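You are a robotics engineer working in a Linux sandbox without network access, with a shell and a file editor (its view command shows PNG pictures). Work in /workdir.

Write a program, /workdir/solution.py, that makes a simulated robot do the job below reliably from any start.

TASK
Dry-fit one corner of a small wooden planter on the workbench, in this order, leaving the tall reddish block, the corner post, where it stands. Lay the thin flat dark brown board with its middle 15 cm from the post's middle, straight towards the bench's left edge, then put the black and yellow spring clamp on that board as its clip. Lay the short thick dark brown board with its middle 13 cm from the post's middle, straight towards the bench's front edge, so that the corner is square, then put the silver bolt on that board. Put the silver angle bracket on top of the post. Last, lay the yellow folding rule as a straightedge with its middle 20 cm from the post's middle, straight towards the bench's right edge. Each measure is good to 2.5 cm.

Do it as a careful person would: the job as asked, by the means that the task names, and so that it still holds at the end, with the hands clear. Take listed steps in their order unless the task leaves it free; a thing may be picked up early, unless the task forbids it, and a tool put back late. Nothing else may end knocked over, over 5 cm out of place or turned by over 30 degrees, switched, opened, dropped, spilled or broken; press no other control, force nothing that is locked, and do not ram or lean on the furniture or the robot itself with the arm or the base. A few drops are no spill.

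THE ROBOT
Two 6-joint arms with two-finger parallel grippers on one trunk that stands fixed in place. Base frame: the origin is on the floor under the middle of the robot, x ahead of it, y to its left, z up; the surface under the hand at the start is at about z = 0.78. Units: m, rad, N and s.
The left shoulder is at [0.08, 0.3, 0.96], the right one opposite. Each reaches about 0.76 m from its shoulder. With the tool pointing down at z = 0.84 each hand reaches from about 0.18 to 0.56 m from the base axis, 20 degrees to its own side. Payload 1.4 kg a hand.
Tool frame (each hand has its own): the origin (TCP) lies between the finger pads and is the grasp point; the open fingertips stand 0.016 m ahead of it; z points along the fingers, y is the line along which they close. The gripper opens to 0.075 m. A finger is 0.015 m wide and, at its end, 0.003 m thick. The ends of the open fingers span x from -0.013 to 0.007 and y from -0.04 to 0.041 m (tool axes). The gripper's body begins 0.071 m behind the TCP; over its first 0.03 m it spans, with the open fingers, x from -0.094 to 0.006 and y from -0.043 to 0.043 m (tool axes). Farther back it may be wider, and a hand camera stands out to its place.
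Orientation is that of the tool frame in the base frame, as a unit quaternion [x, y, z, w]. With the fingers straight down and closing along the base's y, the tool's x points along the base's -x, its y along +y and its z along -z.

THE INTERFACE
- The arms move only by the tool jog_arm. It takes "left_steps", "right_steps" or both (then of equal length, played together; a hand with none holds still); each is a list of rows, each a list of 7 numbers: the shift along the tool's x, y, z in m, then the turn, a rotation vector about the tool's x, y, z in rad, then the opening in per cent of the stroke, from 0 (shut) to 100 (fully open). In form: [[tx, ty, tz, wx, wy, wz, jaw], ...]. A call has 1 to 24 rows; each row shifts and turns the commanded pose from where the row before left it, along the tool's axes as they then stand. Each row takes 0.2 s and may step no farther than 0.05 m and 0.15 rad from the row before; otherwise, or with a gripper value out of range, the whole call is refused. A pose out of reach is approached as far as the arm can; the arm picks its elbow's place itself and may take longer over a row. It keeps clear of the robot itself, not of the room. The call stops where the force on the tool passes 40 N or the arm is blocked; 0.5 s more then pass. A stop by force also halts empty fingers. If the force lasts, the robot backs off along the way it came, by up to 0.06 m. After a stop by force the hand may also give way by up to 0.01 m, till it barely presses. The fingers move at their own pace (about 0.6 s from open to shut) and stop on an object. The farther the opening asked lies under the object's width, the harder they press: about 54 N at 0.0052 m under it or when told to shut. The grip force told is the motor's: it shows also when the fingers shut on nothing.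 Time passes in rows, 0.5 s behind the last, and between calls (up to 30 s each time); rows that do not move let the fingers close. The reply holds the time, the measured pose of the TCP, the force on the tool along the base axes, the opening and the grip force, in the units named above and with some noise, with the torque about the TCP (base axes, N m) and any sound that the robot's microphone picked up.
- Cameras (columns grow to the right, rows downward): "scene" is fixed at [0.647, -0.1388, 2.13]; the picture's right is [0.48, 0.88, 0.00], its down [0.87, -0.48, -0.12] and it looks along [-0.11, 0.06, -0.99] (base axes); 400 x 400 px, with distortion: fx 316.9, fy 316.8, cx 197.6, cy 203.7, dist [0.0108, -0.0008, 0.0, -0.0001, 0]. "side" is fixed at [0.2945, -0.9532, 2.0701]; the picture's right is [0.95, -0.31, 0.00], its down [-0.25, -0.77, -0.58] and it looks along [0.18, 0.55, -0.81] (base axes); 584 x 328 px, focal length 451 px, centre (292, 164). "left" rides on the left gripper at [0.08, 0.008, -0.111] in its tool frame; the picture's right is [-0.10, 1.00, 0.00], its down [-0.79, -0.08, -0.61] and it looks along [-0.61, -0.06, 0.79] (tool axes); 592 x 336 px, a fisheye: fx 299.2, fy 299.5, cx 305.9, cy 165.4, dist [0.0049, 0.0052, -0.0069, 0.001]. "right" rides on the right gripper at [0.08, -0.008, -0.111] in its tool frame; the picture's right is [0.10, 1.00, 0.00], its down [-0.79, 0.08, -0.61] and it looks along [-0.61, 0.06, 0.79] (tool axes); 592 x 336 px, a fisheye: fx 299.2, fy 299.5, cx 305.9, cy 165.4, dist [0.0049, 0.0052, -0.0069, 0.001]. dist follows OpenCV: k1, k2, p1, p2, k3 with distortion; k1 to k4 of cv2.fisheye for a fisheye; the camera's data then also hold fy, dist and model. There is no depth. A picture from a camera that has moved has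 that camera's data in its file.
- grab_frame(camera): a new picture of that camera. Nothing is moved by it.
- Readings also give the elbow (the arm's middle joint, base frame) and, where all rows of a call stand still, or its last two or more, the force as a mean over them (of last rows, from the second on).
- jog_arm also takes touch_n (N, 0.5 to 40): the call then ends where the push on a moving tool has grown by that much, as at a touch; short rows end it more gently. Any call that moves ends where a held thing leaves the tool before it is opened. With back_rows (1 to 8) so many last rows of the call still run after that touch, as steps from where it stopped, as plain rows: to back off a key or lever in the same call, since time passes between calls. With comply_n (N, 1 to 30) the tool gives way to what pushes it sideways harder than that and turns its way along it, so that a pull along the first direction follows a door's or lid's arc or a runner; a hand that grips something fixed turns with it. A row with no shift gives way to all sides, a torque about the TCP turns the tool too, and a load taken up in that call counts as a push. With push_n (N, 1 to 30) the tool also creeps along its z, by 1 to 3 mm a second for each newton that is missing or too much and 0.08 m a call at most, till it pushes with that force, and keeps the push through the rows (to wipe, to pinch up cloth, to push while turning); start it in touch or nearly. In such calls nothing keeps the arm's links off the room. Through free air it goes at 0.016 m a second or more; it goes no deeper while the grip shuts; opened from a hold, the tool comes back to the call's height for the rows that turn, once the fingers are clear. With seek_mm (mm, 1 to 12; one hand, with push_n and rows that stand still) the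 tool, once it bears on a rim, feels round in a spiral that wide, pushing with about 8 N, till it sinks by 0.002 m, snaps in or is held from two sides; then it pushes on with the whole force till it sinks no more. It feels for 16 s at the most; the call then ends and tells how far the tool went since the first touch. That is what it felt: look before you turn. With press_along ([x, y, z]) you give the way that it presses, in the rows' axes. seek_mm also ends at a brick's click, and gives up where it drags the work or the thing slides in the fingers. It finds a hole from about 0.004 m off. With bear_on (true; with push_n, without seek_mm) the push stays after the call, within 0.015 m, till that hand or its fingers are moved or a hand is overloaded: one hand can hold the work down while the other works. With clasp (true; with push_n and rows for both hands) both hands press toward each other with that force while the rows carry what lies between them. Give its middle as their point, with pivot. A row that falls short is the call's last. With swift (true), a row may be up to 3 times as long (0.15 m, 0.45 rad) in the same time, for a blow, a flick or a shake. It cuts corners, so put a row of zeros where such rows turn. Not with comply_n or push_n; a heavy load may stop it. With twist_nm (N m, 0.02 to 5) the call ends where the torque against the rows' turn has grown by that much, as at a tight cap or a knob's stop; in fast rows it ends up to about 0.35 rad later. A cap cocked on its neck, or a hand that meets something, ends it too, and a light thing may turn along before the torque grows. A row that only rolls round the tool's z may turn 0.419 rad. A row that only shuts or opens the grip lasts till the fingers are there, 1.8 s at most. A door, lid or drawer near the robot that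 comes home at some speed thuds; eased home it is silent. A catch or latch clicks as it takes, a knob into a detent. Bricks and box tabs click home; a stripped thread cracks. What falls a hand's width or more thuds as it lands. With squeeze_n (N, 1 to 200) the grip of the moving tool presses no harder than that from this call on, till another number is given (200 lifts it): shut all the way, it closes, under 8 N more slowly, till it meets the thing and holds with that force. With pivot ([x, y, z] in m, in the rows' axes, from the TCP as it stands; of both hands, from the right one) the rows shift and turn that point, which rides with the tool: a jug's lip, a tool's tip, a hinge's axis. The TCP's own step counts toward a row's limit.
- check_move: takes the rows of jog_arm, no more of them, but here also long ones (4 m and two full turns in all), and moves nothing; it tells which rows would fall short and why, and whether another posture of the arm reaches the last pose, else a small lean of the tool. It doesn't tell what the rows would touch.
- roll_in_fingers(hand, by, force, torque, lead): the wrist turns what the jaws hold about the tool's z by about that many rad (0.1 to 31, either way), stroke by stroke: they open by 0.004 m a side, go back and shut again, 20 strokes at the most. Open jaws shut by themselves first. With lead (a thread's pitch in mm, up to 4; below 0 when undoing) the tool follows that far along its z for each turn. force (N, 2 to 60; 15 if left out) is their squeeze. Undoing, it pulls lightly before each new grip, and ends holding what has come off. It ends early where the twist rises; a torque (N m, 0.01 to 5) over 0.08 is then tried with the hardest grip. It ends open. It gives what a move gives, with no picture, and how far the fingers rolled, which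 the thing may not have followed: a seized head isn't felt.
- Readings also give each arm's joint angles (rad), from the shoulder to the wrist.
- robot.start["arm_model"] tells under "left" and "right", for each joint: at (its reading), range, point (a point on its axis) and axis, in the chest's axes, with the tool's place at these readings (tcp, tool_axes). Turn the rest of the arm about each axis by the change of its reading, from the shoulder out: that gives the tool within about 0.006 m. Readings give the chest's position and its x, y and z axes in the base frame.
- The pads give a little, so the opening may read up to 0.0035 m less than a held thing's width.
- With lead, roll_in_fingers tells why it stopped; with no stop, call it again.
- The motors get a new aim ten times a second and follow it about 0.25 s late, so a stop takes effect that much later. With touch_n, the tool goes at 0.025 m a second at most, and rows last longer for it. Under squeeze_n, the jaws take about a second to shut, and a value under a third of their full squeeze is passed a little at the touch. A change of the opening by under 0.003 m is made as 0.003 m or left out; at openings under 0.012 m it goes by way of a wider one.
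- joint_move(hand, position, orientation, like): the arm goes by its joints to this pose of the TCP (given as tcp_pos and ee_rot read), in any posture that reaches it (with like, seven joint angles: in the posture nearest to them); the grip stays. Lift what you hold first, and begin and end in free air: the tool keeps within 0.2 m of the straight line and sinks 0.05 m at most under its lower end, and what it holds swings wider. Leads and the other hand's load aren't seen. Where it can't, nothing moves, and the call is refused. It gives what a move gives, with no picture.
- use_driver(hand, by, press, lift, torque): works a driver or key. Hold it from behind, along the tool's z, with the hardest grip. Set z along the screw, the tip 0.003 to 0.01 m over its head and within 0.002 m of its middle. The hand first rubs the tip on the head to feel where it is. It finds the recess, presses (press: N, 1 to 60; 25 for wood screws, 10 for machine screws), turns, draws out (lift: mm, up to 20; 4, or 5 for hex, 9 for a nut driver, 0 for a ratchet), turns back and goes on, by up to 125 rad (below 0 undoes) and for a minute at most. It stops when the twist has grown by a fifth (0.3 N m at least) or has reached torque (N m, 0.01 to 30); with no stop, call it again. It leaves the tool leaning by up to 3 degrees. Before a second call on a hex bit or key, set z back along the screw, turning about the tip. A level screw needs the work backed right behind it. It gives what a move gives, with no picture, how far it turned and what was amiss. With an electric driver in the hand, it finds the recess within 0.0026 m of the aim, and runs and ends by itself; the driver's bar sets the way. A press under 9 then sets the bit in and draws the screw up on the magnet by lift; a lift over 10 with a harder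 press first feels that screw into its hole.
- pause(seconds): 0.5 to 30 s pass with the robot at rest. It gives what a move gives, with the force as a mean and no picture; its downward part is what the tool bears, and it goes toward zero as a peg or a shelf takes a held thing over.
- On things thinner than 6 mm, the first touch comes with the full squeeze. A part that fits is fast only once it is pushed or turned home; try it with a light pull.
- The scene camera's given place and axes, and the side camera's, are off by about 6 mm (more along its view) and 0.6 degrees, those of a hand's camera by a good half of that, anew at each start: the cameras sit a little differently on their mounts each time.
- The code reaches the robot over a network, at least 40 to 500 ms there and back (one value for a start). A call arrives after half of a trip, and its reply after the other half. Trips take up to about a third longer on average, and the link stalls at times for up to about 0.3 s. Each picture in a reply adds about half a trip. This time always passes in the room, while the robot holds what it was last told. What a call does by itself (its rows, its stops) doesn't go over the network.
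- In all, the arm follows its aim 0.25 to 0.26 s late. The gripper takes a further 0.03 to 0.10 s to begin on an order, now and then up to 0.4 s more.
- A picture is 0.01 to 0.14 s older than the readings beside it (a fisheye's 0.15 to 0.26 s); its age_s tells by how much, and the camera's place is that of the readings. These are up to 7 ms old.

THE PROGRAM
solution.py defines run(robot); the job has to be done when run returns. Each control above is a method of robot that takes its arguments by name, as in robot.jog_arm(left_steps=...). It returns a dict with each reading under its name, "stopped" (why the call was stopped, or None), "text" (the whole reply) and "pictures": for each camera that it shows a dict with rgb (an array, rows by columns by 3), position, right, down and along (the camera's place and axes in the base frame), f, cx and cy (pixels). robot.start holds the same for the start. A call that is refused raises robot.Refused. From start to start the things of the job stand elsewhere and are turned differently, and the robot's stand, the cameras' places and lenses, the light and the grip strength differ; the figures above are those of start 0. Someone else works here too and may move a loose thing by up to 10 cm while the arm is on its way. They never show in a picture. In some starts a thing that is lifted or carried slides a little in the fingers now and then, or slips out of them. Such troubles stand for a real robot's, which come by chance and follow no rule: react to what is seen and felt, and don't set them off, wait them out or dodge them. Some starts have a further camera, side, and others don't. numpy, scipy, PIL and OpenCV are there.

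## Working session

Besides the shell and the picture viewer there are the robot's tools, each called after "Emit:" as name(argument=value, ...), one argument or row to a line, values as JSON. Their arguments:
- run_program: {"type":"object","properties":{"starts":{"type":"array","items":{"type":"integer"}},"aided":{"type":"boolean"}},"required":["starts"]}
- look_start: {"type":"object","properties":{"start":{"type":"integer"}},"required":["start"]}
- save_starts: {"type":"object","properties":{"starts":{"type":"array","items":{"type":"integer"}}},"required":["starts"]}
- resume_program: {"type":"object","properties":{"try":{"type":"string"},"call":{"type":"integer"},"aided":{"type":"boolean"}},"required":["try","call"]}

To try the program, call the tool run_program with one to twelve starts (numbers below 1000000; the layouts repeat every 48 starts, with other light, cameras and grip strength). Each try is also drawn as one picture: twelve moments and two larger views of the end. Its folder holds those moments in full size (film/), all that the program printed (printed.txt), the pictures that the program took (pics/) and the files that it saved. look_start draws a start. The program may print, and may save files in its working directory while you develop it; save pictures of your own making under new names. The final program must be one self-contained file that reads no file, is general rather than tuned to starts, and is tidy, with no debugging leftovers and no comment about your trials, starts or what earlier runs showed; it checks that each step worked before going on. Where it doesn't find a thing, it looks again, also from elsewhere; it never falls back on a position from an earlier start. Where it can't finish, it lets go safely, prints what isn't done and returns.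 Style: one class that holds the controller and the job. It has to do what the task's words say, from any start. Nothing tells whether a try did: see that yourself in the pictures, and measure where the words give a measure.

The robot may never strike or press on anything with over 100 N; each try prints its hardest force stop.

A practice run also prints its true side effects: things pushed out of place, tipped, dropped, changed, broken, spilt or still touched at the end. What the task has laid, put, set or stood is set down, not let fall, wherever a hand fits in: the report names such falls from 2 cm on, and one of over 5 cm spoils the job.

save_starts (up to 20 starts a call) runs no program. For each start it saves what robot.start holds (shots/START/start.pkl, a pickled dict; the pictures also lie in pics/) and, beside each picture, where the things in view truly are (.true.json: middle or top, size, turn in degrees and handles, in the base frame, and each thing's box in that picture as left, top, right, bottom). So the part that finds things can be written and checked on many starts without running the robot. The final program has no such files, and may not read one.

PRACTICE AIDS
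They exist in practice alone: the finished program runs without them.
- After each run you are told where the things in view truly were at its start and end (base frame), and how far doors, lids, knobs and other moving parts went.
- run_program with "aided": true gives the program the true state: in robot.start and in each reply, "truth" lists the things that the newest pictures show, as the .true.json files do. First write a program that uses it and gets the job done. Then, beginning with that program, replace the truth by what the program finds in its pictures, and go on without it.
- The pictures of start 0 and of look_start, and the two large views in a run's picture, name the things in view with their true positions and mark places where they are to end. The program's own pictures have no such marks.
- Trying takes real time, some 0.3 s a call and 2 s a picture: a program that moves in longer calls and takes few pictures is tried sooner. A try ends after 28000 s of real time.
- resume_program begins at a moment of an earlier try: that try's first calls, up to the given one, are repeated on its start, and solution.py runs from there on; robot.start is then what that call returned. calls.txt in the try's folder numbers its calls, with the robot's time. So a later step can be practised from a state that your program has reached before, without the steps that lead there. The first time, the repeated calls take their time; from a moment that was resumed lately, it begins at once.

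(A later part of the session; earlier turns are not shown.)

```bash
cd /workdir && cat src/4_cam* src/5_find*
```

```text
    # ------------------------------------------------------------------ cameras

    @staticmethod
    def given_pose(picture):
        left, _, right = np.linalg.svd(np.c_[picture["right"], picture["down"], picture["along"]])
        return frame(picture["position"], left @ right)

    @staticmethod
    def make_view(picture, pose):
        return Record(pose=pose, rgb=picture["rgb"].astype(np.float32), fisheye=picture.get("model") == "fisheye",
                      focal=np.array([picture["f"], picture.get("fy", picture["f"])]),
                      centre=np.array([picture["cx"], picture["cy"]]),
                      bend=np.asarray(picture.get("dist", np.zeros(4))),
                      seen=np.pad(np.ones(np.subtract(picture["rgb"].shape[:2], 4), np.float32), 2))

    @staticmethod
    def project(view, points):
        local = (np.asarray(points, np.float32) - view.pose[:3, 3].astype(np.float32)) @ view.pose[:3, :3].astype(np.float32)
        radius, k = np.hypot(local[..., 0], local[..., 1]) + np.float32(1e-9), view.bend.astype(np.float32)
        if view.fisheye:
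            angle = np.arctan2(radius, local[..., 2])
            square = np.minimum(angle * angle, 2)
            scale = angle * (1 + square * (k[0] + square * (k[1] + square * (k[2] + square * k[3])))) / radius
        else:
            square = np.minimum((radius / local[..., 2]) ** 2, 2)
            scale = (1 + square * (k[0] + square * k[1])) / local[..., 2]
        return local[..., :2] * scale[..., None] * view.focal.astype(np.float32) + view.centre.astype(np.float32)

    def blot(self, mask, view, points, margin):
        """Clear the picture of a convex body from a mask."""
        middles = (points[:, None] + points[None]).reshape(-1, 3) / 2 if view.fisheye else points
        ahead = middles[unit(middles - view.pose[:3, 3]) @ view.pose[:3, 2] > 0.05]
        if len(ahead) > 2:
            outline = cv2.convexHull(np.int32(np.round(self.project(view, ahead))))
            cv2.fillConvexPoly(mask, outline, 0)
            cv2.polylines(mask, [outline], True, 0, 2 * margin + 1)

    @staticmethod
    def finger_corners(sign, opening):
        """The corners of one finger's sections in the tool frame."""
        return np.array([block((rear, FINGER_FRONT), sign * (opening / 2 + np.array([0, thick])), (z,))
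                         for z, rear, thick in FINGER])

    def hide_hand(self, view, arm):
        tool, opening = view.pose @ inverse(self.camera_seat(arm)), self.grip_width(arm)
        for sign in (-1, 1):
            sections = self.finger_corners(sign, opening)
            for near, far in zip(sections, sections[1:]):
                self.blot(view.seen, view, carry(tool, np.vstack([near, far])), 3)
        reach = opening / 2 + 0.024
        self.blot(view.seen, view, carry(tool, block((-0.09, 0.007), (-reach, 0, reach), (-0.063, -0.1))), 3)
        rows, columns = np.indices(view.seen.shape)
        view.seen[np.hypot(columns - view.centre[0], rows - view.centre[1]) > 1.02 * view.focal[0]] = 0

    def hide_arm(self, view, arm):
        centres, radii = self.arm_spheres(arm, self.posture(arm), STROKE)
        sizes = (radii + 0.015) * view.focal[0] / np.linalg.norm(centres - view.pose[:3, 3], axis=1)
        for pixel, size in zip(self.project(view, centres), sizes):
            cv2.circle(view.seen, (int(pixel[0]), int(pixel[1])), int(size) + 1, 0, -1)

    def camera_seat(self, arm, calibration=None):
        calibration = self.calibration if calibration is None else calibration
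        return nudged(arm.camera, calibration[SEAT[arm.side]])

    def find_seat(self, arm, picture):
        """Find how the camera sits on the hand from the outline of the open fingers."""
        view = self.make_view(picture, self.camera_seat(arm))
        z = np.linspace(0.015, -0.05, 40)
        rear, thick = (np.interp(-z, -FINGER[:, 0], FINGER[:, column]) for column in (1, 2))
        half, lines = self.grip_width(arm) / 2, []
        for sign in (-1, 1):
            outer = np.c_[0 * z + FINGER_FRONT, sign * (half + thick), z]
            tip = np.linspace(outer[0], [rear[0], sign * half, z[0]], 8) + [0, 0, 0.001]
            inner = np.c_[rear, 0 * z + sign * half, z][:24]
            lines += [(outer, [0, sign * 6e-4, 0]), (tip, [0, 0, 9e-4]), (inner, [0, -sign * 6e-4, 0])]
        points = np.vstack([line for line, _ in lines])
        outward = np.vstack([np.tile(way, (len(line), 1)) for line, way in lines])
        warmth = blur(np.log(view.rgb + 8) @ np.float32([1.5, 0, -1]), 1.0)
        best = np.zeros(3)
        for step, count in ((0.0012, 9), (0.0004, 4)):
            shifts = best + block(*[np.arange(-count, count + 1) * step] * 3)
            outside, inside = (sample(warmth, self.project(view, points + way * outward - shifts[:, None]))
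                               for way in (2, -2))
            score = np.tanh((outside - inside) / 0.3).mean(1)
            best = shifts[score.argmax()]
        if score.max() > 0.4:
            slope = np.eye(len(SPREAD))[SEAT[arm.side]][:3]
            gain = self.doubt @ slope.T @ np.linalg.inv(slope @ self.doubt @ slope.T + np.eye(3) * 0.0009 ** 2)
            self.calibration += gain @ best
            self.doubt -= gain @ slope @ self.doubt
        return score.max() > 0.4

    # ------------------------------------------------------------------ calibration

    @staticmethod
    def as_mapped(pose, error):
        """A camera's pose in a map that is shifted, turned and scaled by this error."""
        middle, rotation = np.array([0.55, 0.0, BENCH_Z]), turn([0, 0, 1], error[2])
        position = middle + (1 + error[3]) * rotation @ (pose[:3, 3] - middle) + [error[0], error[1], 0]
        return frame(position, rotation @ pose[:3, :3])

    def camera_pose(self, arm, calibration):
        tool = self.chain(arm, self.read_joints(arm) + self.joint_error(arm, calibration))[0]
        return self.as_mapped(tool @ self.camera_seat(arm, calibration), calibration[:4])

    def bench_texture(self, view, window):
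        """The bare bench as a view shows it, on a window of the map's cells, and where it shows."""
        bare, cells = view.seen.copy(), self.cells[window]
        for thing in self.bodies():
            for box in thing.shape.boxes:
                self.blot(bare, view, carry(thing.pose, block(*(box + [[-0.006], [0.006]]).T)), 2)
        pixels = self.project(view, cells)
        grey = np.log(view.rgb @ np.float32([0.3, 0.5, 0.2]) + 8)
        shown = (sample(bare, pixels) > 0.99) & self.on_bench(cells, 0.008)
        if view.fisheye:
            grey, rays = blur(grey, 0.9), cells - view.pose[:3, 3]
            shown &= (rays ** 2).sum(-1) < 0.005 * view.focal[0] * -rays[..., 2]
        return cv2.remap(grey, pixels, None, cv2.INTER_CUBIC), shown.astype(np.float32)

    @staticmethod
    def grain(grey, shown, scale):
        """The texture at one scale, freed of the light, with marks across the grain stressed."""
        def mean(image, *sigma):
            return blur(image * shown, *sigma) / (blur(shown, *sigma) + 1e-4)

        detail = mean(grey, scale) - mean(grey, 4 * scale)
        detail -= 0.6 * mean(detail, 0.3, 8 * scale)
        detail /= np.sqrt(mean(detail * detail, 8 * scale) + 0.003 ** 2)
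        return 2.5 * np.tanh(detail / 2.5) * shown

    @staticmethod
    def bench_slope(pose, points):
        """How the bench points seen by a camera move with a change of its pose."""
        rays = points - pose[:3, 3]
        slope = np.concatenate([np.tile(np.eye(3), (len(rays), 1, 1)),
                                np.cross(np.eye(3), rays[:, None]).transpose(0, 2, 1)], 2)
        return slope[:, :2] - rays[:, :2, None] / rays[:, 2, None, None] * slope[:, 2:]

    def search_pose(self, view, window, doubt):
        """The likely change of a camera's pose that lays its picture best over the map."""
        seen = self.grain(*self.bench_texture(view, window), 1.6)[::2, ::2]
        known = cv2.copyMakeBorder(self.grain(self.map.grey[window], self.map.shown[window], 1.6)[::2, ::2],
                                   8, 8, 8, 8, cv2.BORDER_CONSTANT)
        corner, cell = self.cells[window][0, 0], 2 * MAP_CELL

        def rays_to_cells(pose):
            x, y, height = pose[:3, 3] - corner
            return np.array([[0, -height, y], [-height, 0, x], [0, 0, cell]]) @ pose[:3, :3]

        best, best_change = -np.inf, np.zeros(6)
        for change in self.random.multivariate_normal(np.zeros(6), doubt, 400):
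            warp = rays_to_cells(nudged(view.pose, change)) @ np.linalg.inv(rays_to_cells(view.pose))
            laid = cv2.warpPerspective(seen, warp, seen.shape[::-1])
            _, score, _, (column, row) = cv2.minMaxLoc(cv2.matchTemplate(known, laid, cv2.TM_CCORR))
            score /= np.sqrt((laid * laid).sum() + 1)
            if score > best:
                best, best_change = score, change + np.r_[cell * (row - 8), cell * (column - 8), 0, 0, 0, 0]
        return best_change

    def align(self, view, window, doubt, change):
        """Refine a change of a camera's pose. Returns it, its weight and the pictures' likeness."""
        start, prior, weight, likeness = view.pose, np.linalg.inv(doubt), np.zeros((6, 6)), 0.0
        for scale in (3.0, 3.0, 2.4, 2.0, 2.0, 1.5, 1.5, 1.5):
            moved = Record(**{**vars(view), "pose": nudged(start, change)})
            grey, shown = self.bench_texture(moved, window)
            shown *= self.map.shown[window]
            inner = cv2.erode(shown, np.ones((5, 5))) > 0
            if inner.sum() < 1200:
                return change, weight, 0.0
            layers = self.grain(grey, shown, scale), self.grain(self.map.grey[window], shown, scale)
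            slope = self.bench_slope(moved.pose, self.cells[window][inner])
            seen, known = (np.einsum("in,nij->nj", np.array(np.gradient(layer, MAP_CELL))[:, inner], slope)
                           for layer in layers)
            misfit, both = (layers[0] - layers[1])[inner], (seen + known) / 2
            trust = 1 / (misfit.var() * 8 * np.pi * scale ** 2)
            values, vectors = np.linalg.eigh(seen.T @ known + known.T @ seen)
            weight = trust * (0.4 * vectors * np.maximum(values, 0) @ vectors.T + 0.2 * both.T @ both)
            change = change + np.linalg.solve(weight + prior, trust * both.T @ misfit - prior @ change)
            likeness = np.corrcoef(layers[0][inner], layers[1][inner])[0, 1]
        return change, weight, likeness

    def register(self, arm, view):
        """Lay a hand's picture over the map, and let the calibration learn from it."""
        slope = np.array([change_between(view.pose, self.camera_pose(arm, self.calibration + 1e-5 * step))
                          for step in np.eye(len(SPREAD))]).T / 1e-5
        doubt = slope @ self.doubt @ slope.T + np.eye(6) * 1e-7
        rows, columns = np.nonzero(self.bench_texture(view, np.s_[::4, ::4])[1])
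        if len(rows) < 100:
            return False
        window = np.s_[max(4 * rows.min() - 16, 0):4 * rows.max() + 16,
                       max(4 * columns.min() - 16, 0):4 * columns.max() + 16]
        tries = [self.align(view, window, doubt, np.zeros(6))]
        for widening, enough in ((1, 0.72), (4, 0.55)):
            if max(likeness for _, _, likeness in tries) < enough:
                tries.append(self.align(view, window, widening * doubt, self.search_pose(view, window, widening * doubt)))
        change, weight, likeness = max(tries, key=lambda found: found[2])
        strangeness = change @ np.linalg.solve(doubt, change)
        if likeness < (0.45 if strangeness < 10 else 0.55):
            return False
        if strangeness > 25:
            self.doubt *= strangeness / 12
            doubt = slope @ self.doubt @ slope.T + np.eye(6) * 1e-7
        view.pose, gain = nudged(view.pose, change), self.doubt @ slope.T @ np.linalg.inv(doubt)
        for _ in range(3):
            self.calibration += gain @ change_between(self.camera_pose(arm, self.calibration), view.pose)
        self.doubt -= gain @ (doubt - np.linalg.inv(np.linalg.inv(doubt) + weight / 1.5)) @ gain.T
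        return True

    def look(self, arm):
        """A picture of a hand's camera, with the camera's true pose."""
        self.reply = self.robot.pause(seconds=0.5)
        picture = self.robot.grab_frame(camera=arm.side)["pictures"][arm.side]
        view = self.make_view(picture, self.camera_pose(arm, self.calibration))
        self.hide_hand(view, arm)
        if arm.held:
            arm.held.pose = self.tool_pose(arm) @ arm.grip.load
        view.registered = self.register(arm, view)
        self.add_colours(view)
        return view

    # ------------------------------------------------------------------ finding things

    def add_colours(self, view):
        """Give a view its planes of colour classes and tones, judged against the bench's wood."""
        rgb = blur(view.rgb, 0.8 if view.fisheye else 0.45)
        tones, spots = np.log(rgb + 8), self.cells[::8, ::8].reshape(-1, 3)
        pixels = self.project(view, spots[self.on_bench(spots, 0.02)])
        shown = sample(view.seen, pixels) > 0.9
        wood = np.median(sample(tones, pixels)[shown] if shown.sum() > 50 else tones[view.seen > 0], 0)
        red, green, blue = np.moveaxis(tones - wood, -1, 0)
        warm, cold = red - green, blue - (red + green) / 2
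        view.planes = np.dstack([
            ramp(warm - 0.1 * green, 0.16, 0.28) * ramp(green, -0.2, -0.6) * ramp(cold + 0.1 * green, -0.55, -0.4),
            ramp(warm, 0.08, 0.22) * ramp(cold, -0.05, -0.2),
            ramp(-cold - 1.5 * np.maximum(warm, 0), 0.12, 0.4),
            ramp(green, -0.3, -0.8) * ramp(cold - warm, -0.05, 0.2),
            np.clip((cold - warm) / 0.35, -0.2, 2) * ramp(green, -1.6, -1.0)]).astype(np.float32)
        view.tones, view.layers = tones, {}

    @staticmethod
    def layers(view, reach):
        """A view's colour classes, the run of its edges and its brightness, for a given reach in pixels."""
        if reach not in view.layers:
            down, right = np.gradient(blur(view.tones, reach / 4) * max(reach / 2, 1), axis=(0, 1))
            xx, yy, xy = (blur((a * b).mean(2), reach / 2.5) for a, b in ((right, right), (down, down), (right, down)))
            run = np.dstack([xx - yy, 2 * xy]) / (xx + yy + 0.02 ** 2)[..., None]
            view.layers[reach] = blur(view.planes, reach / 2.2), run, blur(view.tones[..., 1], reach / 3)
        return view.layers[reach]

    def visible_part(self, view, thing, pose):
        """Where in a view no other thing stands before a thing at this pose."""
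        mask, eye = view.seen.copy(), view.pose[:3, 3]
        for other in self.things.values():
            if other is not thing and other.pose is not None:
                top, rise = other.pose[2, 3] + other.shape.size[2], other.pose[2, 3] - pose[2, 3]
                nearer = np.linalg.norm((other.pose[:3, 3] - eye)[:2]) < np.linalg.norm((pose[:3, 3] - eye)[:2])
                if top > pose[2, 3] + 0.005 and (nearer or rise > 0.005):
                    for part, _ in other.shape.parts:
                        self.blot(mask, view, carry(other.pose, part), 0)
        return mask

    def outline_match(self, view, mask, shape, poses, width):
        """For many poses, how well a shape's outline shows in a view, and the share of it in sight."""
        edges, eyes = shape.edges, carry(inverse(poses), [view.pose[:3, 3]])[:, 0]
        facing = [eyes @ normals.T > (edges.points * normals).sum(1) for normals in (edges.first, edges.second)]
        which, spot = np.nonzero(facing[0] != facing[1])
        rays = edges.points[spot] - eyes[which]
        across = np.cross(edges.steps[spot], rays)
        lengths = np.linalg.norm(across, axis=1) / (rays * rays).sum(1)
        across = unit(across) * np.sign((across * (edges.first + edges.second)[spot]).sum(1, keepdims=True))
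        pixel = np.linalg.norm(eyes[0]) / view.focal[0]
        reach = max(round(width / pixel), 1.3)
        planes, run, light = self.layers(view, reach)
        rays, across = (np.einsum("nij,nj->ni", poses[which, :3, :3], way) for way in (rays, across))
        inner, outer = (self.project(view, view.pose[:3, 3] + rays + way * pixel * across) for way in (-reach, reach))
        step = (sample(planes, inner) - sample(planes, outer))[np.arange(len(spot)), edges.colours[spot]]
        x, y = unit(outer - inner).T
        along = (sample(run, (inner + outer) / 2) * np.c_[x * x - y * y, 2 * x * y]).sum(1)
        weights = lengths * sample(mask, inner) * sample(mask, outer)
        total, in_sight, matched = (np.bincount(which, value, len(poses)) for value in
                                    (lengths, weights, weights * (0.55 * np.clip(step, -1, 1) + 0.45 * along)))
        match = matched / (in_sight + 0.1 * total)
        if len(shape.holes) and view.fisheye:
            pixels = self.project(view, carry(poses, shape.holes.reshape(-1, 3))).reshape(len(poses), -1, 5, 2)
            tones, open_to_view = sample(light, pixels), sample(mask, pixels).min(-1)
            darker = np.tanh((tones[..., 1:].min(-1) - tones[..., 0] + 0.03) / 0.2).clip(0) * open_to_view
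            match += 0.5 * darker.sum(1) / (open_to_view.sum(1) + 1)
        return match, in_sight / total

    def floor_under(self, thing, points):
        """The height of what a thing rests on at some places."""
        base = self.things.get(STEPS.get(thing.name))
        if base is None or base.pose is None:
            return np.full(points.shape[:-1], BENCH_Z)
        local = (points - base.pose[:3, 3]) @ base.pose[:3, :2]
        return BENCH_Z + base.shape.size[2] * (np.abs(local) < base.shape.size[:2] / 2 + 0.004).all(-1)

    def fit(self, thing, shape, guess, views, span, any_turn=False):
        """Move a thing from a guess, by up to `span`, till its outline fits some views best."""
        masks, radius = [self.visible_part(view, thing, guess) for view in views], np.hypot(*shape.size[:2]) / 2

        def rate(places, width):
            match, sight = np.swapaxes([self.outline_match(view, mask, shape, flat_pose(*places.T), width)
                                        for view, mask in zip(views, masks)], 0, 1)
            return ((match - 0.15) * sight).sum(0), (match * sight).sum(0) / (sight.sum(0) + 1e-6), sight.max(0)

        step = 0.005 if span > 0.01 else 0.003
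        shifts = np.arange(-round(span / step), round(span / step) + 1) * step
        turns = np.arange(0, shape.period, min(1.3 * step / radius, 0.2)) if any_turn else shifts / radius
        tried = block(turns, shifts, shifts, (0,))[:, [1, 2, 3, 0]] + [*guess[:3, 3], yaw_of(guess)]
        gains = rate(tried, step)[0].reshape(len(turns), -1)
        peaks = gains.max(1)
        peaks[(peaks < np.roll(peaks, 1)) | (peaks < np.roll(peaks, -1))] -= 0.05
        best = tried[(gains.argmax(1) + np.arange(len(turns)) * gains.shape[1])[np.argsort(-peaks)[:5 if any_turn else 2]]]
        while step > 0.0006:
            step /= 2
            near = np.arange(-2, 3) * step
            tried = best[:, None] + block(near, near, (0,), near / radius)
            gains = rate(tried.reshape(-1, 4), max(step, 0.002))[0].reshape(len(best), -1)
            best = tried[np.arange(len(best)), gains.argmax(1)][np.argsort(-gains.max(1))[:(len(best) + 1) // 2]]
        _, score, sight = rate(best[:1], 0.002)
        return Record(shape=shape, pose=flat_pose(*best[0]), score=score[0], sight=sight[0])

    def likely_places(self, thing, views, floor, allowed, count):
        """Where the views show a thing's colour, in a patch of its size that no other thing explains."""
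        shape = thing.shapes[0]
        spots = self.cells[::2, ::2] + [0, 0, floor - BENCH_Z + shape.skin[:, 2].mean()]
        shown, weight = 0, 0.2
        for view in views:
            free = view.seen.copy()
            for other in self.bodies(thing.name):
                if other.name in self.things and other.pose[2, 3] + other.shape.size[2] > floor + 0.003:
                    self.blot(free, view, carry(other.pose, other.shape.skin), 1)
            pixels = self.project(view, spots)
            shown += sample(view.planes[..., shape.parts[-1][1]].clip(0, 1) * free, pixels)
            weight += sample(view.seen, pixels)
        shown, cell = shown / weight, 2 * MAP_CELL
        shown -= cv2.morphologyEx(shown, cv2.MORPH_OPEN, np.ones((1, int(1.7 * shape.size[0] / cell) | 1)))
        sigma = np.sqrt(shape.size[0] * shape.size[1]) / 4 / cell
        strength = (blur(shown, sigma) - 0.7 * blur(shown, 2.5 * sigma)) * allowed(spots)
        for _ in range(count):
            peak = np.unravel_index(strength.argmax(), strength.shape)
            if strength[peak] > 0.01:
                strength *= np.linalg.norm(spots - spots[peak], axis=2) > max(0.3 * shape.size[0], 0.03)
                yield flat_pose(*spots[peak][:2], floor, 0)

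    def search(self, thing, views):
        """The best fit of a thing anywhere on the bench or on the thing that it belongs on."""
        base = self.things.get(STEPS.get(thing.name))
        guesses = list(self.likely_places(thing, views, BENCH_Z, self.in_work_area, 4))
        if base and base.pose is not None:
            guesses += self.likely_places(thing, views, base.pose[2, 3] + base.shape.size[2],
                                          lambda spots: self.floor_under(thing, spots) > BENCH_Z, 1)
        if thing.pose is not None:
            guesses = [thing.pose] + [guess for guess in guesses if gap_between(guess, thing.pose) > 0.012]
        return self.best_fit(thing, guesses, views)

    def best_fit(self, thing, guesses, views):
        """The best fit of a thing near some places, however it is turned, or None."""
        fits = [self.fit(thing, shape, guess, views, 0.024, True)
                for guess in guesses for shape in thing.shapes[:None if thing.upset else 1]]
        others = [other for other in self.bodies(thing.name) if other.name in self.things]
        fits = [found for found in fits if found.sight > 0.25 and not self.overlaps(found, others)
                and abs(self.floor_under(thing, found.pose[:3, 3]) - found.pose[2, 3]) < 0.005]
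        if not fits:
            return None
        best = max(fits, key=lambda found: found.score + 0.05 * (found.shape is thing.shape)
                   - 0.15 * self.overlaps(found, self.clutter))
        return max(best, self.fit(thing, best.shape, best.pose, views, 0.024), key=lambda found: found.score)

    def in_work_area(self, points):
        return self.on_bench(points, -0.005) & (points[..., 0] < self.bench[0][0] + 0.49) & (points[..., 1] < 0.5)

    def find_bench(self, view):
        """The bench top's corners, from its edges in the overhead view."""
        tones = blur(np.log(view.rgb + 8), 0.7)
        middles = block(np.arange(0.54, 0.79, 0.004), np.arange(-0.1, 0.25, 0.004), (BENCH_Z,))
        score = 0
        for corner, along, outward in (((-1, -1), (0, 1), (-1, 0)), ((-1, -1), (1, 0), (0, -1))):
            line = (np.multiply(corner, 0.5) + np.outer(np.linspace(0, 1, 60), along)) * BENCH_SIZE
            inner, outer = (sample(tones, self.project(view, middles[:, None] + np.c_[line + way * np.array(outward), np.zeros(60)]))
                            for way in (-0.005, 0.005))
            score = score + np.tanh((inner - outer) @ [1, 0, -1] / 0.2).mean(1)
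        middle = middles[score.argmax(), :2] + 0.01
        self.bench = middle - BENCH_SIZE / 2, middle + BENCH_SIZE / 2

    def overlaps(self, found, others):
        """Whether a fit takes up room that other things hold."""
        core = carry(found.pose, (found.shape.skin + found.shape.boxes.mean((0, 1))) / 2)
        return self.clearance(core[None], others)[0] < 0.001

    def find_clutter(self, view):
        """Boxes round whatever else stands on the bench."""
        marked = view.planes[..., [WALNUT, CHERRY, BLACK]].max(2) * view.seen
        for thing in self.things.values():
            if thing.pose is not None:
                self.blot(marked, view, carry(thing.pose, thing.shape.skin), 2)
        marked = (sample(marked, self.project(view, self.cells)) > 0.4) & self.on_bench(self.cells, 0.03)
        marked = cv2.morphologyEx(np.uint8(marked), cv2.MORPH_CLOSE, np.ones((7, 7)))
        self.clutter = []
        for outline in cv2.findContours(marked, cv2.RETR_EXTERNAL, cv2.CHAIN_APPROX_SIMPLE)[0]:
            middle, size, angle = cv2.minAreaRect(outline[:, 0, ::-1].astype(np.float32) * MAP_CELL)
            if max(size) > 0.05:
                half = np.divide(size, 2) + 0.004
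                self.clutter.append(self.crate(flat_pose(*(middle + MAP_ORIGIN), BENCH_Z, np.radians(angle)),
                                               (*-half, 0), (*half, 0.1 if min(size) > 0.03 else 0.01)))
```

```bash
cd /workdir && cat src/6_path* src/7_plan*
```

```text
    # ------------------------------------------------------------------ paths

    def room_around(self, arm, postures, bodies):
        """For each posture, the gap between the arm with its load and all around it."""
        points, radii = self.arm_spheres(arm, postures, max(arm.opening, self.grip_width(arm)))
        if arm.held:
            load = carry(self.chain(arm, postures)[0] @ arm.grip.load, arm.held.shape.skin)
            points, radii = np.concatenate([points, load], 1), np.r_[radii, np.zeros(load.shape[1])]
        gaps = self.clearance(points, bodies + [self.trunk], radii)
        beside = max(self.bench[1][1], 0.65) if self.bench else 0.65
        return np.min([gaps, (points[..., 2] - radii).min(1) - BENCH_Z,
                       beside - (np.abs(points[..., 1]) + radii).max(1)], 0)

    def find_path(self, arm, goal):
        """A short joint path to a posture that keeps clear of everything, or None."""
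        bodies = self.bodies(arm.held.name if arm.held else None)
        ends = np.array([self.posture(arm), goal])
        end_poses = self.chain(arm, ends)[0]
        end_gaps = np.minimum(self.room_around(arm, ends, bodies), 0.02) - 0.004

        def clear(postures):
            places = self.chain(arm, postures)[0][:, None, :3, 3]
            wanted = (end_gaps + 0.2 * np.linalg.norm(places - end_poses[:, :3, 3], axis=2)).min(1)
            return self.room_around(arm, postures, bodies) >= np.minimum(wanted, 0.03)

        def joined(a, b):
            return clear(np.linspace(a, b, int(np.abs((b - a) * levers).max() / 0.012) + 3)).all()

        levers = np.array([0.55, 0.55, 0.35, 0.25, 0.2, 0.12])
        if joined(*ends):
            return list(ends)
        for spread in (1.0, 2.0):
            shares = np.clip(self.random.uniform(-0.4, 1.4, (900, 1)), 0, 1)
            poses = self.chain(arm, ends[0] + shares * (ends[1] - ends[0]))[0]
            lifts = self.random.uniform([-0.07, -0.04, 0], [0.02, 0.04, 0.16], (900, 3)) * [spread, spread, 1]
            nodes, reach = self.solve(arm, shifted(poses, lifts * self.random.uniform(0.2, 1.3, (900, 1))))
            nodes[:, 3:] += self.random.normal(0, 0.12 * spread ** 2, (900, 3)) * (reach[:, None] < 0.002)
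            nodes[:, 2:4] = np.clip(nodes[:, 2:4], [0.45, -1.35], [2.9, 1.35])
            nodes = nodes[(self.joint_room(arm, nodes) > 0.03) & (np.abs(nodes[:, 4] - np.pi / 2) < 1.25)]
            nodes = np.vstack([ends, nodes[clear(nodes)][:160]]) if len(nodes) else ends
            lengths = np.linalg.norm((nodes[:, None] - nodes) * levers, axis=2) + 0.02
            checked = set()
            for _ in range(500):
                before = dijkstra(lengths, indices=0, return_predecessors=True)[1]
                if before[1] < 0:
                    break
                route = [1]
                while route[0] != 0:
                    route.insert(0, before[route[0]])
                for a, b in set(zip(route, route[1:])) - checked:
                    if not joined(nodes[a], nodes[b]):
                        lengths[a, b] = lengths[b, a] = 0
                        break
                    checked.add((a, b))
                else:
                    return list(nodes[route])
        return None

    def travel(self, arm, goal):
        """Take an arm to a posture, round whatever is in the way."""
        path = self.find_path(arm, goal)
        if path is None:
            raise Setback(f"no free way for the {arm.side} arm")
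        self.follow({arm.side: path}, 0.025 if arm.held else 0.035)

    def rest_posture(self, arm):
        return np.array([-1.1, -0.2, 2.05, 1.25, np.pi / 2, 0.0]) + self.calibration[OFFSET[arm.side]]

    def park(self, arm):
        """Fold an arm aside, out of the overhead camera's way."""
        if np.abs(self.posture(arm) - self.rest_posture(arm)).max() > 0.1:
            self.travel(arm, self.rest_posture(arm))

    def visit(self, arm, goal):
        """Take an arm to a posture over the bench, with the other one out of its way."""
        self.park(next(other for other in self.arms.values() if other is not arm))
        self.travel(arm, goal)

    def viewpoints(self, arm, target, bodies):
        """Free postures in which an arm's camera has a point in plain view, the best first."""
        yaw, tilt, span = block(np.radians(np.arange(-160, 161, 16)), np.radians(np.arange(-24, 43, 11)),
                                (0.2, 0.24, 0.29)).T
        axes = tool_axes(yaw, tilt)
        eyes = target - axes @ unit(np.array([-0.45, 0, 0.89])) * span[:, None]
        postures, reach = self.solve(arm, frame(eyes - axes @ arm.camera[:3, 3], axes))
        sight = target + np.linspace(0.15, 1, 18)[:, None] * (eyes - target)[:, None]
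        free = ((reach > 0.006) & (self.clearance(sight, bodies) > 0.015)
                & (self.room_around(arm, postures, self.bodies()) > 0.03))
        order = np.argsort(2 * tilt ** 2 + 4 * span + 0.1 * np.abs(postures[:, 5]))
        return postures[order[free[order]]], eyes[order[free[order]]]

    # ------------------------------------------------------------------ planning

    def strain(self, arm, tools):
        """Postures for tool poses and their cost, infinite where they are out of reach."""
        postures, reach = self.solve(arm, tools)
        cost = 0.02 / np.maximum(reach, 1e-3) + 0.8 * (postures[..., 4] - np.pi / 2) ** 2 + 0.1 * postures[..., 5] ** 2
        return postures, np.where(reach > 0.004, cost, np.inf)

    @staticmethod
    def crowding(gaps):
        return np.where(gaps > 0.004, (0.016 / np.maximum(gaps, 0.004)) ** 2, np.inf)

    def pose_cost(self, arm, tools, openings, bodies):
        postures, cost = self.strain(arm, tools)
        near = np.isfinite(cost)
        if near.any():
            points, radii = self.arm_spheres(arm, postures[near], openings[near])
            above = (points[..., 2] - radii)[:, radii > 0].min(1) - BENCH_Z
            cost[near] += self.crowding(np.minimum(self.clearance(points, bodies + [self.trunk], radii), above))
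        return cost

    def station_cost(self, arm, tools, exits, openings, bodies):
        """The cost of working at tool poses, and for each the best of its shifts to a pose in free air."""
        cost, leaving = self.pose_cost(arm, tools, openings, bodies), np.full(exits.shape[:2], np.inf)
        near = np.isfinite(cost)
        for k in range(exits.shape[1]):
            leaving[near, k] = 0.2 * k + np.max([
                self.pose_cost(arm, shifted(tools[near], share * exits[near, k]), openings[near], bodies)
                for share in (0.5, 1)], 0)
        return np.maximum(cost, leaving.min(1)), exits[np.arange(len(exits)), leaving.argmin(1)]

    def surroundings(self, thing, ignored=()):
        """What a hand at a thing has to keep off. It may come close to the top of the thing's base."""
        base = self.things.get(STEPS[thing.name])
        if base is None or base.pose is None or base.name in ignored:
            return self.bodies(thing.name, *ignored)
        low, high = base.shape.boxes[0]
        return self.bodies(thing.name, base.name, *ignored) + [self.crate(base.pose, low, high - [0, 0, 0.012])]

    def target(self, name):
        """The pose on the bench that the job gives to a board or the rule."""
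        ahead, left = STEPS[name]
        return flat_pose(*(self.things["post"].pose[:2, 3] + [ahead, left]), BENCH_Z, np.arctan2(left, ahead))

    def lane(self, thing, bodies):
        """Poses from a plank's target back towards the robot, with the cost of pushing it home from each."""
        poses = shifted(self.target(thing.name), np.outer(np.arange(26), [-0.01, 0, 0]))
        skins = carry(poses, thing.shape.skin)
        gaps = np.minimum(self.clearance(skins, [body for body in bodies if body.name in self.things]),
                          self.clearance(skins, self.clutter) + 0.025)
        lane = Record(poses=poses, lying=self.crowding(gaps), pushing=np.full(len(poses), np.inf))
        if STEPS[thing.name][1]:
            axes = tool_axes(0, PUSH_TILT)
            corner = [-thing.shape.size[1] / 2, 0, 0.003 + (FINGER_FRONT - FINGER[0, 1]) * np.sin(PUSH_TILT)]
            lane.tools = frame(poses[:, :3, 3] + corner - axes @ [FINGER[0, 1], 0, FINGER[0, 0]], axes)
            lane.arm = self.arms["left" if STEPS[thing.name][1] > 0 else "right"]
            cost = self.pose_cost(lane.arm, lane.tools, np.full(len(poses), STROKE), bodies)
            lane.pushing[:-2] = np.maximum.accumulate(cost + lane.lying)[2:]
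        return lane

    def goals(self, thing, bodies):
        """The poses in which a thing may be set down for its step, and their costs."""
        base = self.things.get(STEPS[thing.name])
        if base is None:
            lane = self.lane(thing, bodies)
            costs = np.r_[lane.lying[:2] + [0, 1.5], np.inf, lane.pushing[3:] + 3 + 0.1 * np.arange(3, len(lane.poses))]
            return Record(poses=lane.poses, costs=costs)
        places = [(0, 0, 0)]
        if base.name == "post":
            places = [*block((-0.012, 0, 0.012), (-0.012, 0, 0.012), (0,)), *block((-0.012,), (-0.012, 0.012), (0.14, 0.28))]
        x, y, tip = np.repeat(places, 36, 0).T
        yaw = np.tile(np.radians(np.arange(0, 360, 10)), len(places))
        seats = flat_pose(0, 0, 0, yaw + yaw_of(base.pose)) @ frame([*np.negative(SEATS[thing.name]), 0])
        poses = frame(base.pose[:3, 3] + np.c_[x, y, 0 * x], turn([0, -1, 0], tip)) @ seats
        poses[:, 2, 3] += base.pose[2, 3] + base.shape.size[2] - carry(poses, thing.shape.skin)[..., 2].min(1)
        askew = np.abs({"clamp": np.cos(yaw), "bolt": np.sin(yaw), "bracket": 0 * yaw}[thing.name])
        gaps = self.clearance(carry(poses, thing.shape.skin), [body for body in bodies if body.pose is not base.pose])
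        costs = np.where(askew < 0.8, 4 * askew ** 2 + 80 * np.hypot(x, y) + 20 * tip, np.inf)
        return Record(poses=poses, costs=costs + self.crowding(gaps))

    def free_spots(self, thing):
        """Poses on the bench where a thing is out of the way of all that is still to do."""
        x, y, yaw = block(np.arange(0.31, 0.62, 0.04), np.arange(-0.44, 0.49, 0.04), np.arange(0, thing.shape.period, np.pi / 6)).T
        poses = flat_pose(x, y, BENCH_Z, yaw)
        skins = carry(poses, thing.shape.skin[::3])
        taken = self.bodies(thing.name)
        for name, step in STEPS.items():
            if name not in self.done and not isinstance(step, str) and not name == thing.name == self.next_step():
                half = np.abs(self.target(name)[:2, :2]) @ self.things[name].shape.size[:2] / 2
                middle = frame(self.target(name)[:3, 3])
                taken.append(self.crate(middle, (*-half, 0), (*half, 0.1)))
                if step[1] and name == self.next_step() and middle[0, 3] > 0.55:
                    taken += [self.crate(middle, (0.5 - middle[0, 3], -half[1], 0), (*half, 0.1)),
                              self.crate(middle, (0.3 - middle[0, 3], -0.04, 0), (0, 0.04, 0.1))]
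        gaps = self.clearance(skins, taken)
        free = (gaps > 0.018) & self.on_bench(skins, -0.01).all(1) & self.on_bench(poses[:, :3, 3], 0.06)
        costs = (0.04 / np.maximum(gaps, 0.018)) ** 2 + 4 * np.linalg.norm(poses[:, :2, 3] - thing.pose[:2, 3], axis=1)
        return Record(poses=poses[free], costs=costs[free])

    def best_setting(self, arm, grasps, costs, goals, bodies):
        """The cheapest pair of a grasp and a goal that an arm can serve, or None."""
        usable, open_goals = np.flatnonzero(np.isfinite(costs)), np.flatnonzero(np.isfinite(goals.costs))
        usable = usable[np.argsort(costs[usable])[:600 if len(open_goals) < 100 else 200]]
        open_goals = open_goals[np.argsort(goals.costs[open_goals])[:500]]
        if not len(usable) or not len(open_goals):
            return None
        goal, grasp = (index.ravel() for index in np.meshgrid(open_goals, usable))
        tools, known = goals.poses[goal] @ grasps.holds[grasp], goals.costs[goal] + costs[grasp]
        least, best = known + self.strain(arm, tools)[1], None
        for batch in np.array_split(np.argsort(least)[:6000], 15):
            if not len(batch) or least[batch[0]] >= (best.cost - 0.3 if best else np.inf):
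                break
            exits = grasps.exits[grasp[batch]] @ np.swapaxes(goals.poses[goal[batch], :3, :3], 1, 2)
            cost, exits = self.station_cost(arm, tools[batch], exits, grasps.openings[grasp[batch]], bodies)
            k = (cost + known[batch]).argmin()
            if cost[k] + known[batch[k]] < (best.cost if best else np.inf):
                best = Record(arm=arm, cost=cost[k] + known[batch[k]], grasp=grasp[batch[k]],
                              goal=goals.poses[goal[batch[k]]], exit=exits[k])
        return best

    def plan_transfer(self, thing, goals, bodies):
        """The cheapest way to take a thing and set it down at one of some goals, or None."""
        grasps, plans = thing.shape.grasps, []
        swung = carry(thing.pose @ grasps.poses @ inverse(grasps.holds), thing.shape.skin[::3])
        knocking = 20 * (self.clearance(swung, bodies) < min(self.clearance(carry(thing.pose, thing.shape.skin)[None], bodies)[0], 0.005) - 0.001)
        for arm in self.arms.values():
            costs, exits = self.station_cost(arm, thing.pose @ grasps.poses, grasps.exits @ thing.pose[:3, :3].T,
                                             grasps.openings, bodies)
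            plan = self.best_setting(arm, grasps, costs + grasps.costs + knocking, goals, bodies)
            if plan:
                plan.thing, plan.goals, plan.entry = thing, goals, exits[plan.grasp]
                plans.append(plan)
        return min(plans, key=lambda plan: plan.cost, default=None)

    def onward_costs(self, thing, spots, goals, bodies):
        """Roughly what it would cost to take a thing on from each of some spots to its goals."""
        grasps, onward = thing.shape.grasps, np.full(len(spots.poses), np.inf)
        plain = np.flatnonzero(np.abs(grasps.poses - grasps.holds).max((1, 2)) < 1e-6)
        plain, open_goals = plain[np.argsort(grasps.costs[plain])[:200]], np.argsort(goals.costs)[:500]
        for arm in self.arms.values():
            tools = goals.poses[open_goals, None] @ grasps.holds[plain]
            costs = self.strain(arm, tools)[1] + goals.costs[open_goals, None]
            tools = tools[costs.argmin(0), np.arange(len(plain))]
            costs = costs.min(0) + grasps.costs[plain] + self.pose_cost(arm, tools, grasps.openings[plain], bodies)
            best = np.argsort(costs)[:24]
            taking = self.strain(arm, spots.poses[:, None] @ grasps.poses[plain[best]])[1]
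            onward = np.minimum(onward, (taking + costs[best]).min(1))
        return onward

    def plan_stopover(self, thing, goals, bodies):
        """A move to a free spot from which a thing can be taken on to its goals, or None."""
        spots = self.free_spots(thing)
        spots.costs += self.onward_costs(thing, spots, goals, bodies)
        return self.plan_transfer(thing, spots, bodies)

    def plan_clearing(self, thing):
        """A move that takes a thing out of the way, or None."""
        spots, bodies = self.free_spots(thing), self.surroundings(thing)
        spots.costs += 20 * (np.linalg.norm(spots.poses[:, :2, 3] - thing.pose[:2, 3], axis=1) < 0.06)
        base = self.things.get(STEPS[thing.name])
        if base and base.name in STEPS:
            now, base.pose = base.pose, self.target(base.name)
            spots.costs += 0.5 * np.minimum(self.onward_costs(thing, spots, self.goals(thing, []), []), 20)
            base.pose = now
        return self.plan_transfer(thing, spots, bodies)

    def plan_step(self, thing):
        """The next move for a thing's step: straight there, by a stopover, or first clearing the way."""
        movable = [other for other in self.bodies(thing.name) if other.name in STEPS and other.name not in self.done]
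        riders = [other for other in self.bodies(thing.name) if STEPS.get(other.name) == thing.name and other.pose[2, 3] > BENCH_Z]
        if riders:
            return self.plan_clearing(riders[0])
        best, best_cost = None, np.inf
        for blockers in (group for count in range(3) for group in combinations(movable, count)):
            bodies = self.surroundings(thing, [other.name for other in blockers])
            for planner, extra in ((self.plan_transfer, 8 * len(blockers)), (self.plan_stopover, 8 * len(blockers) + 5)):
                if best_cost > extra + 8:
                    plan = planner(thing, self.goals(thing, bodies), bodies)
                    cost = plan.cost + extra if plan else np.inf
                    if cost < best_cost and blockers:
                        plan = next(filter(None, map(self.plan_clearing, blockers)), None)
                    if plan and cost < best_cost:
                        best, best_cost = plan, cost
        return best
```

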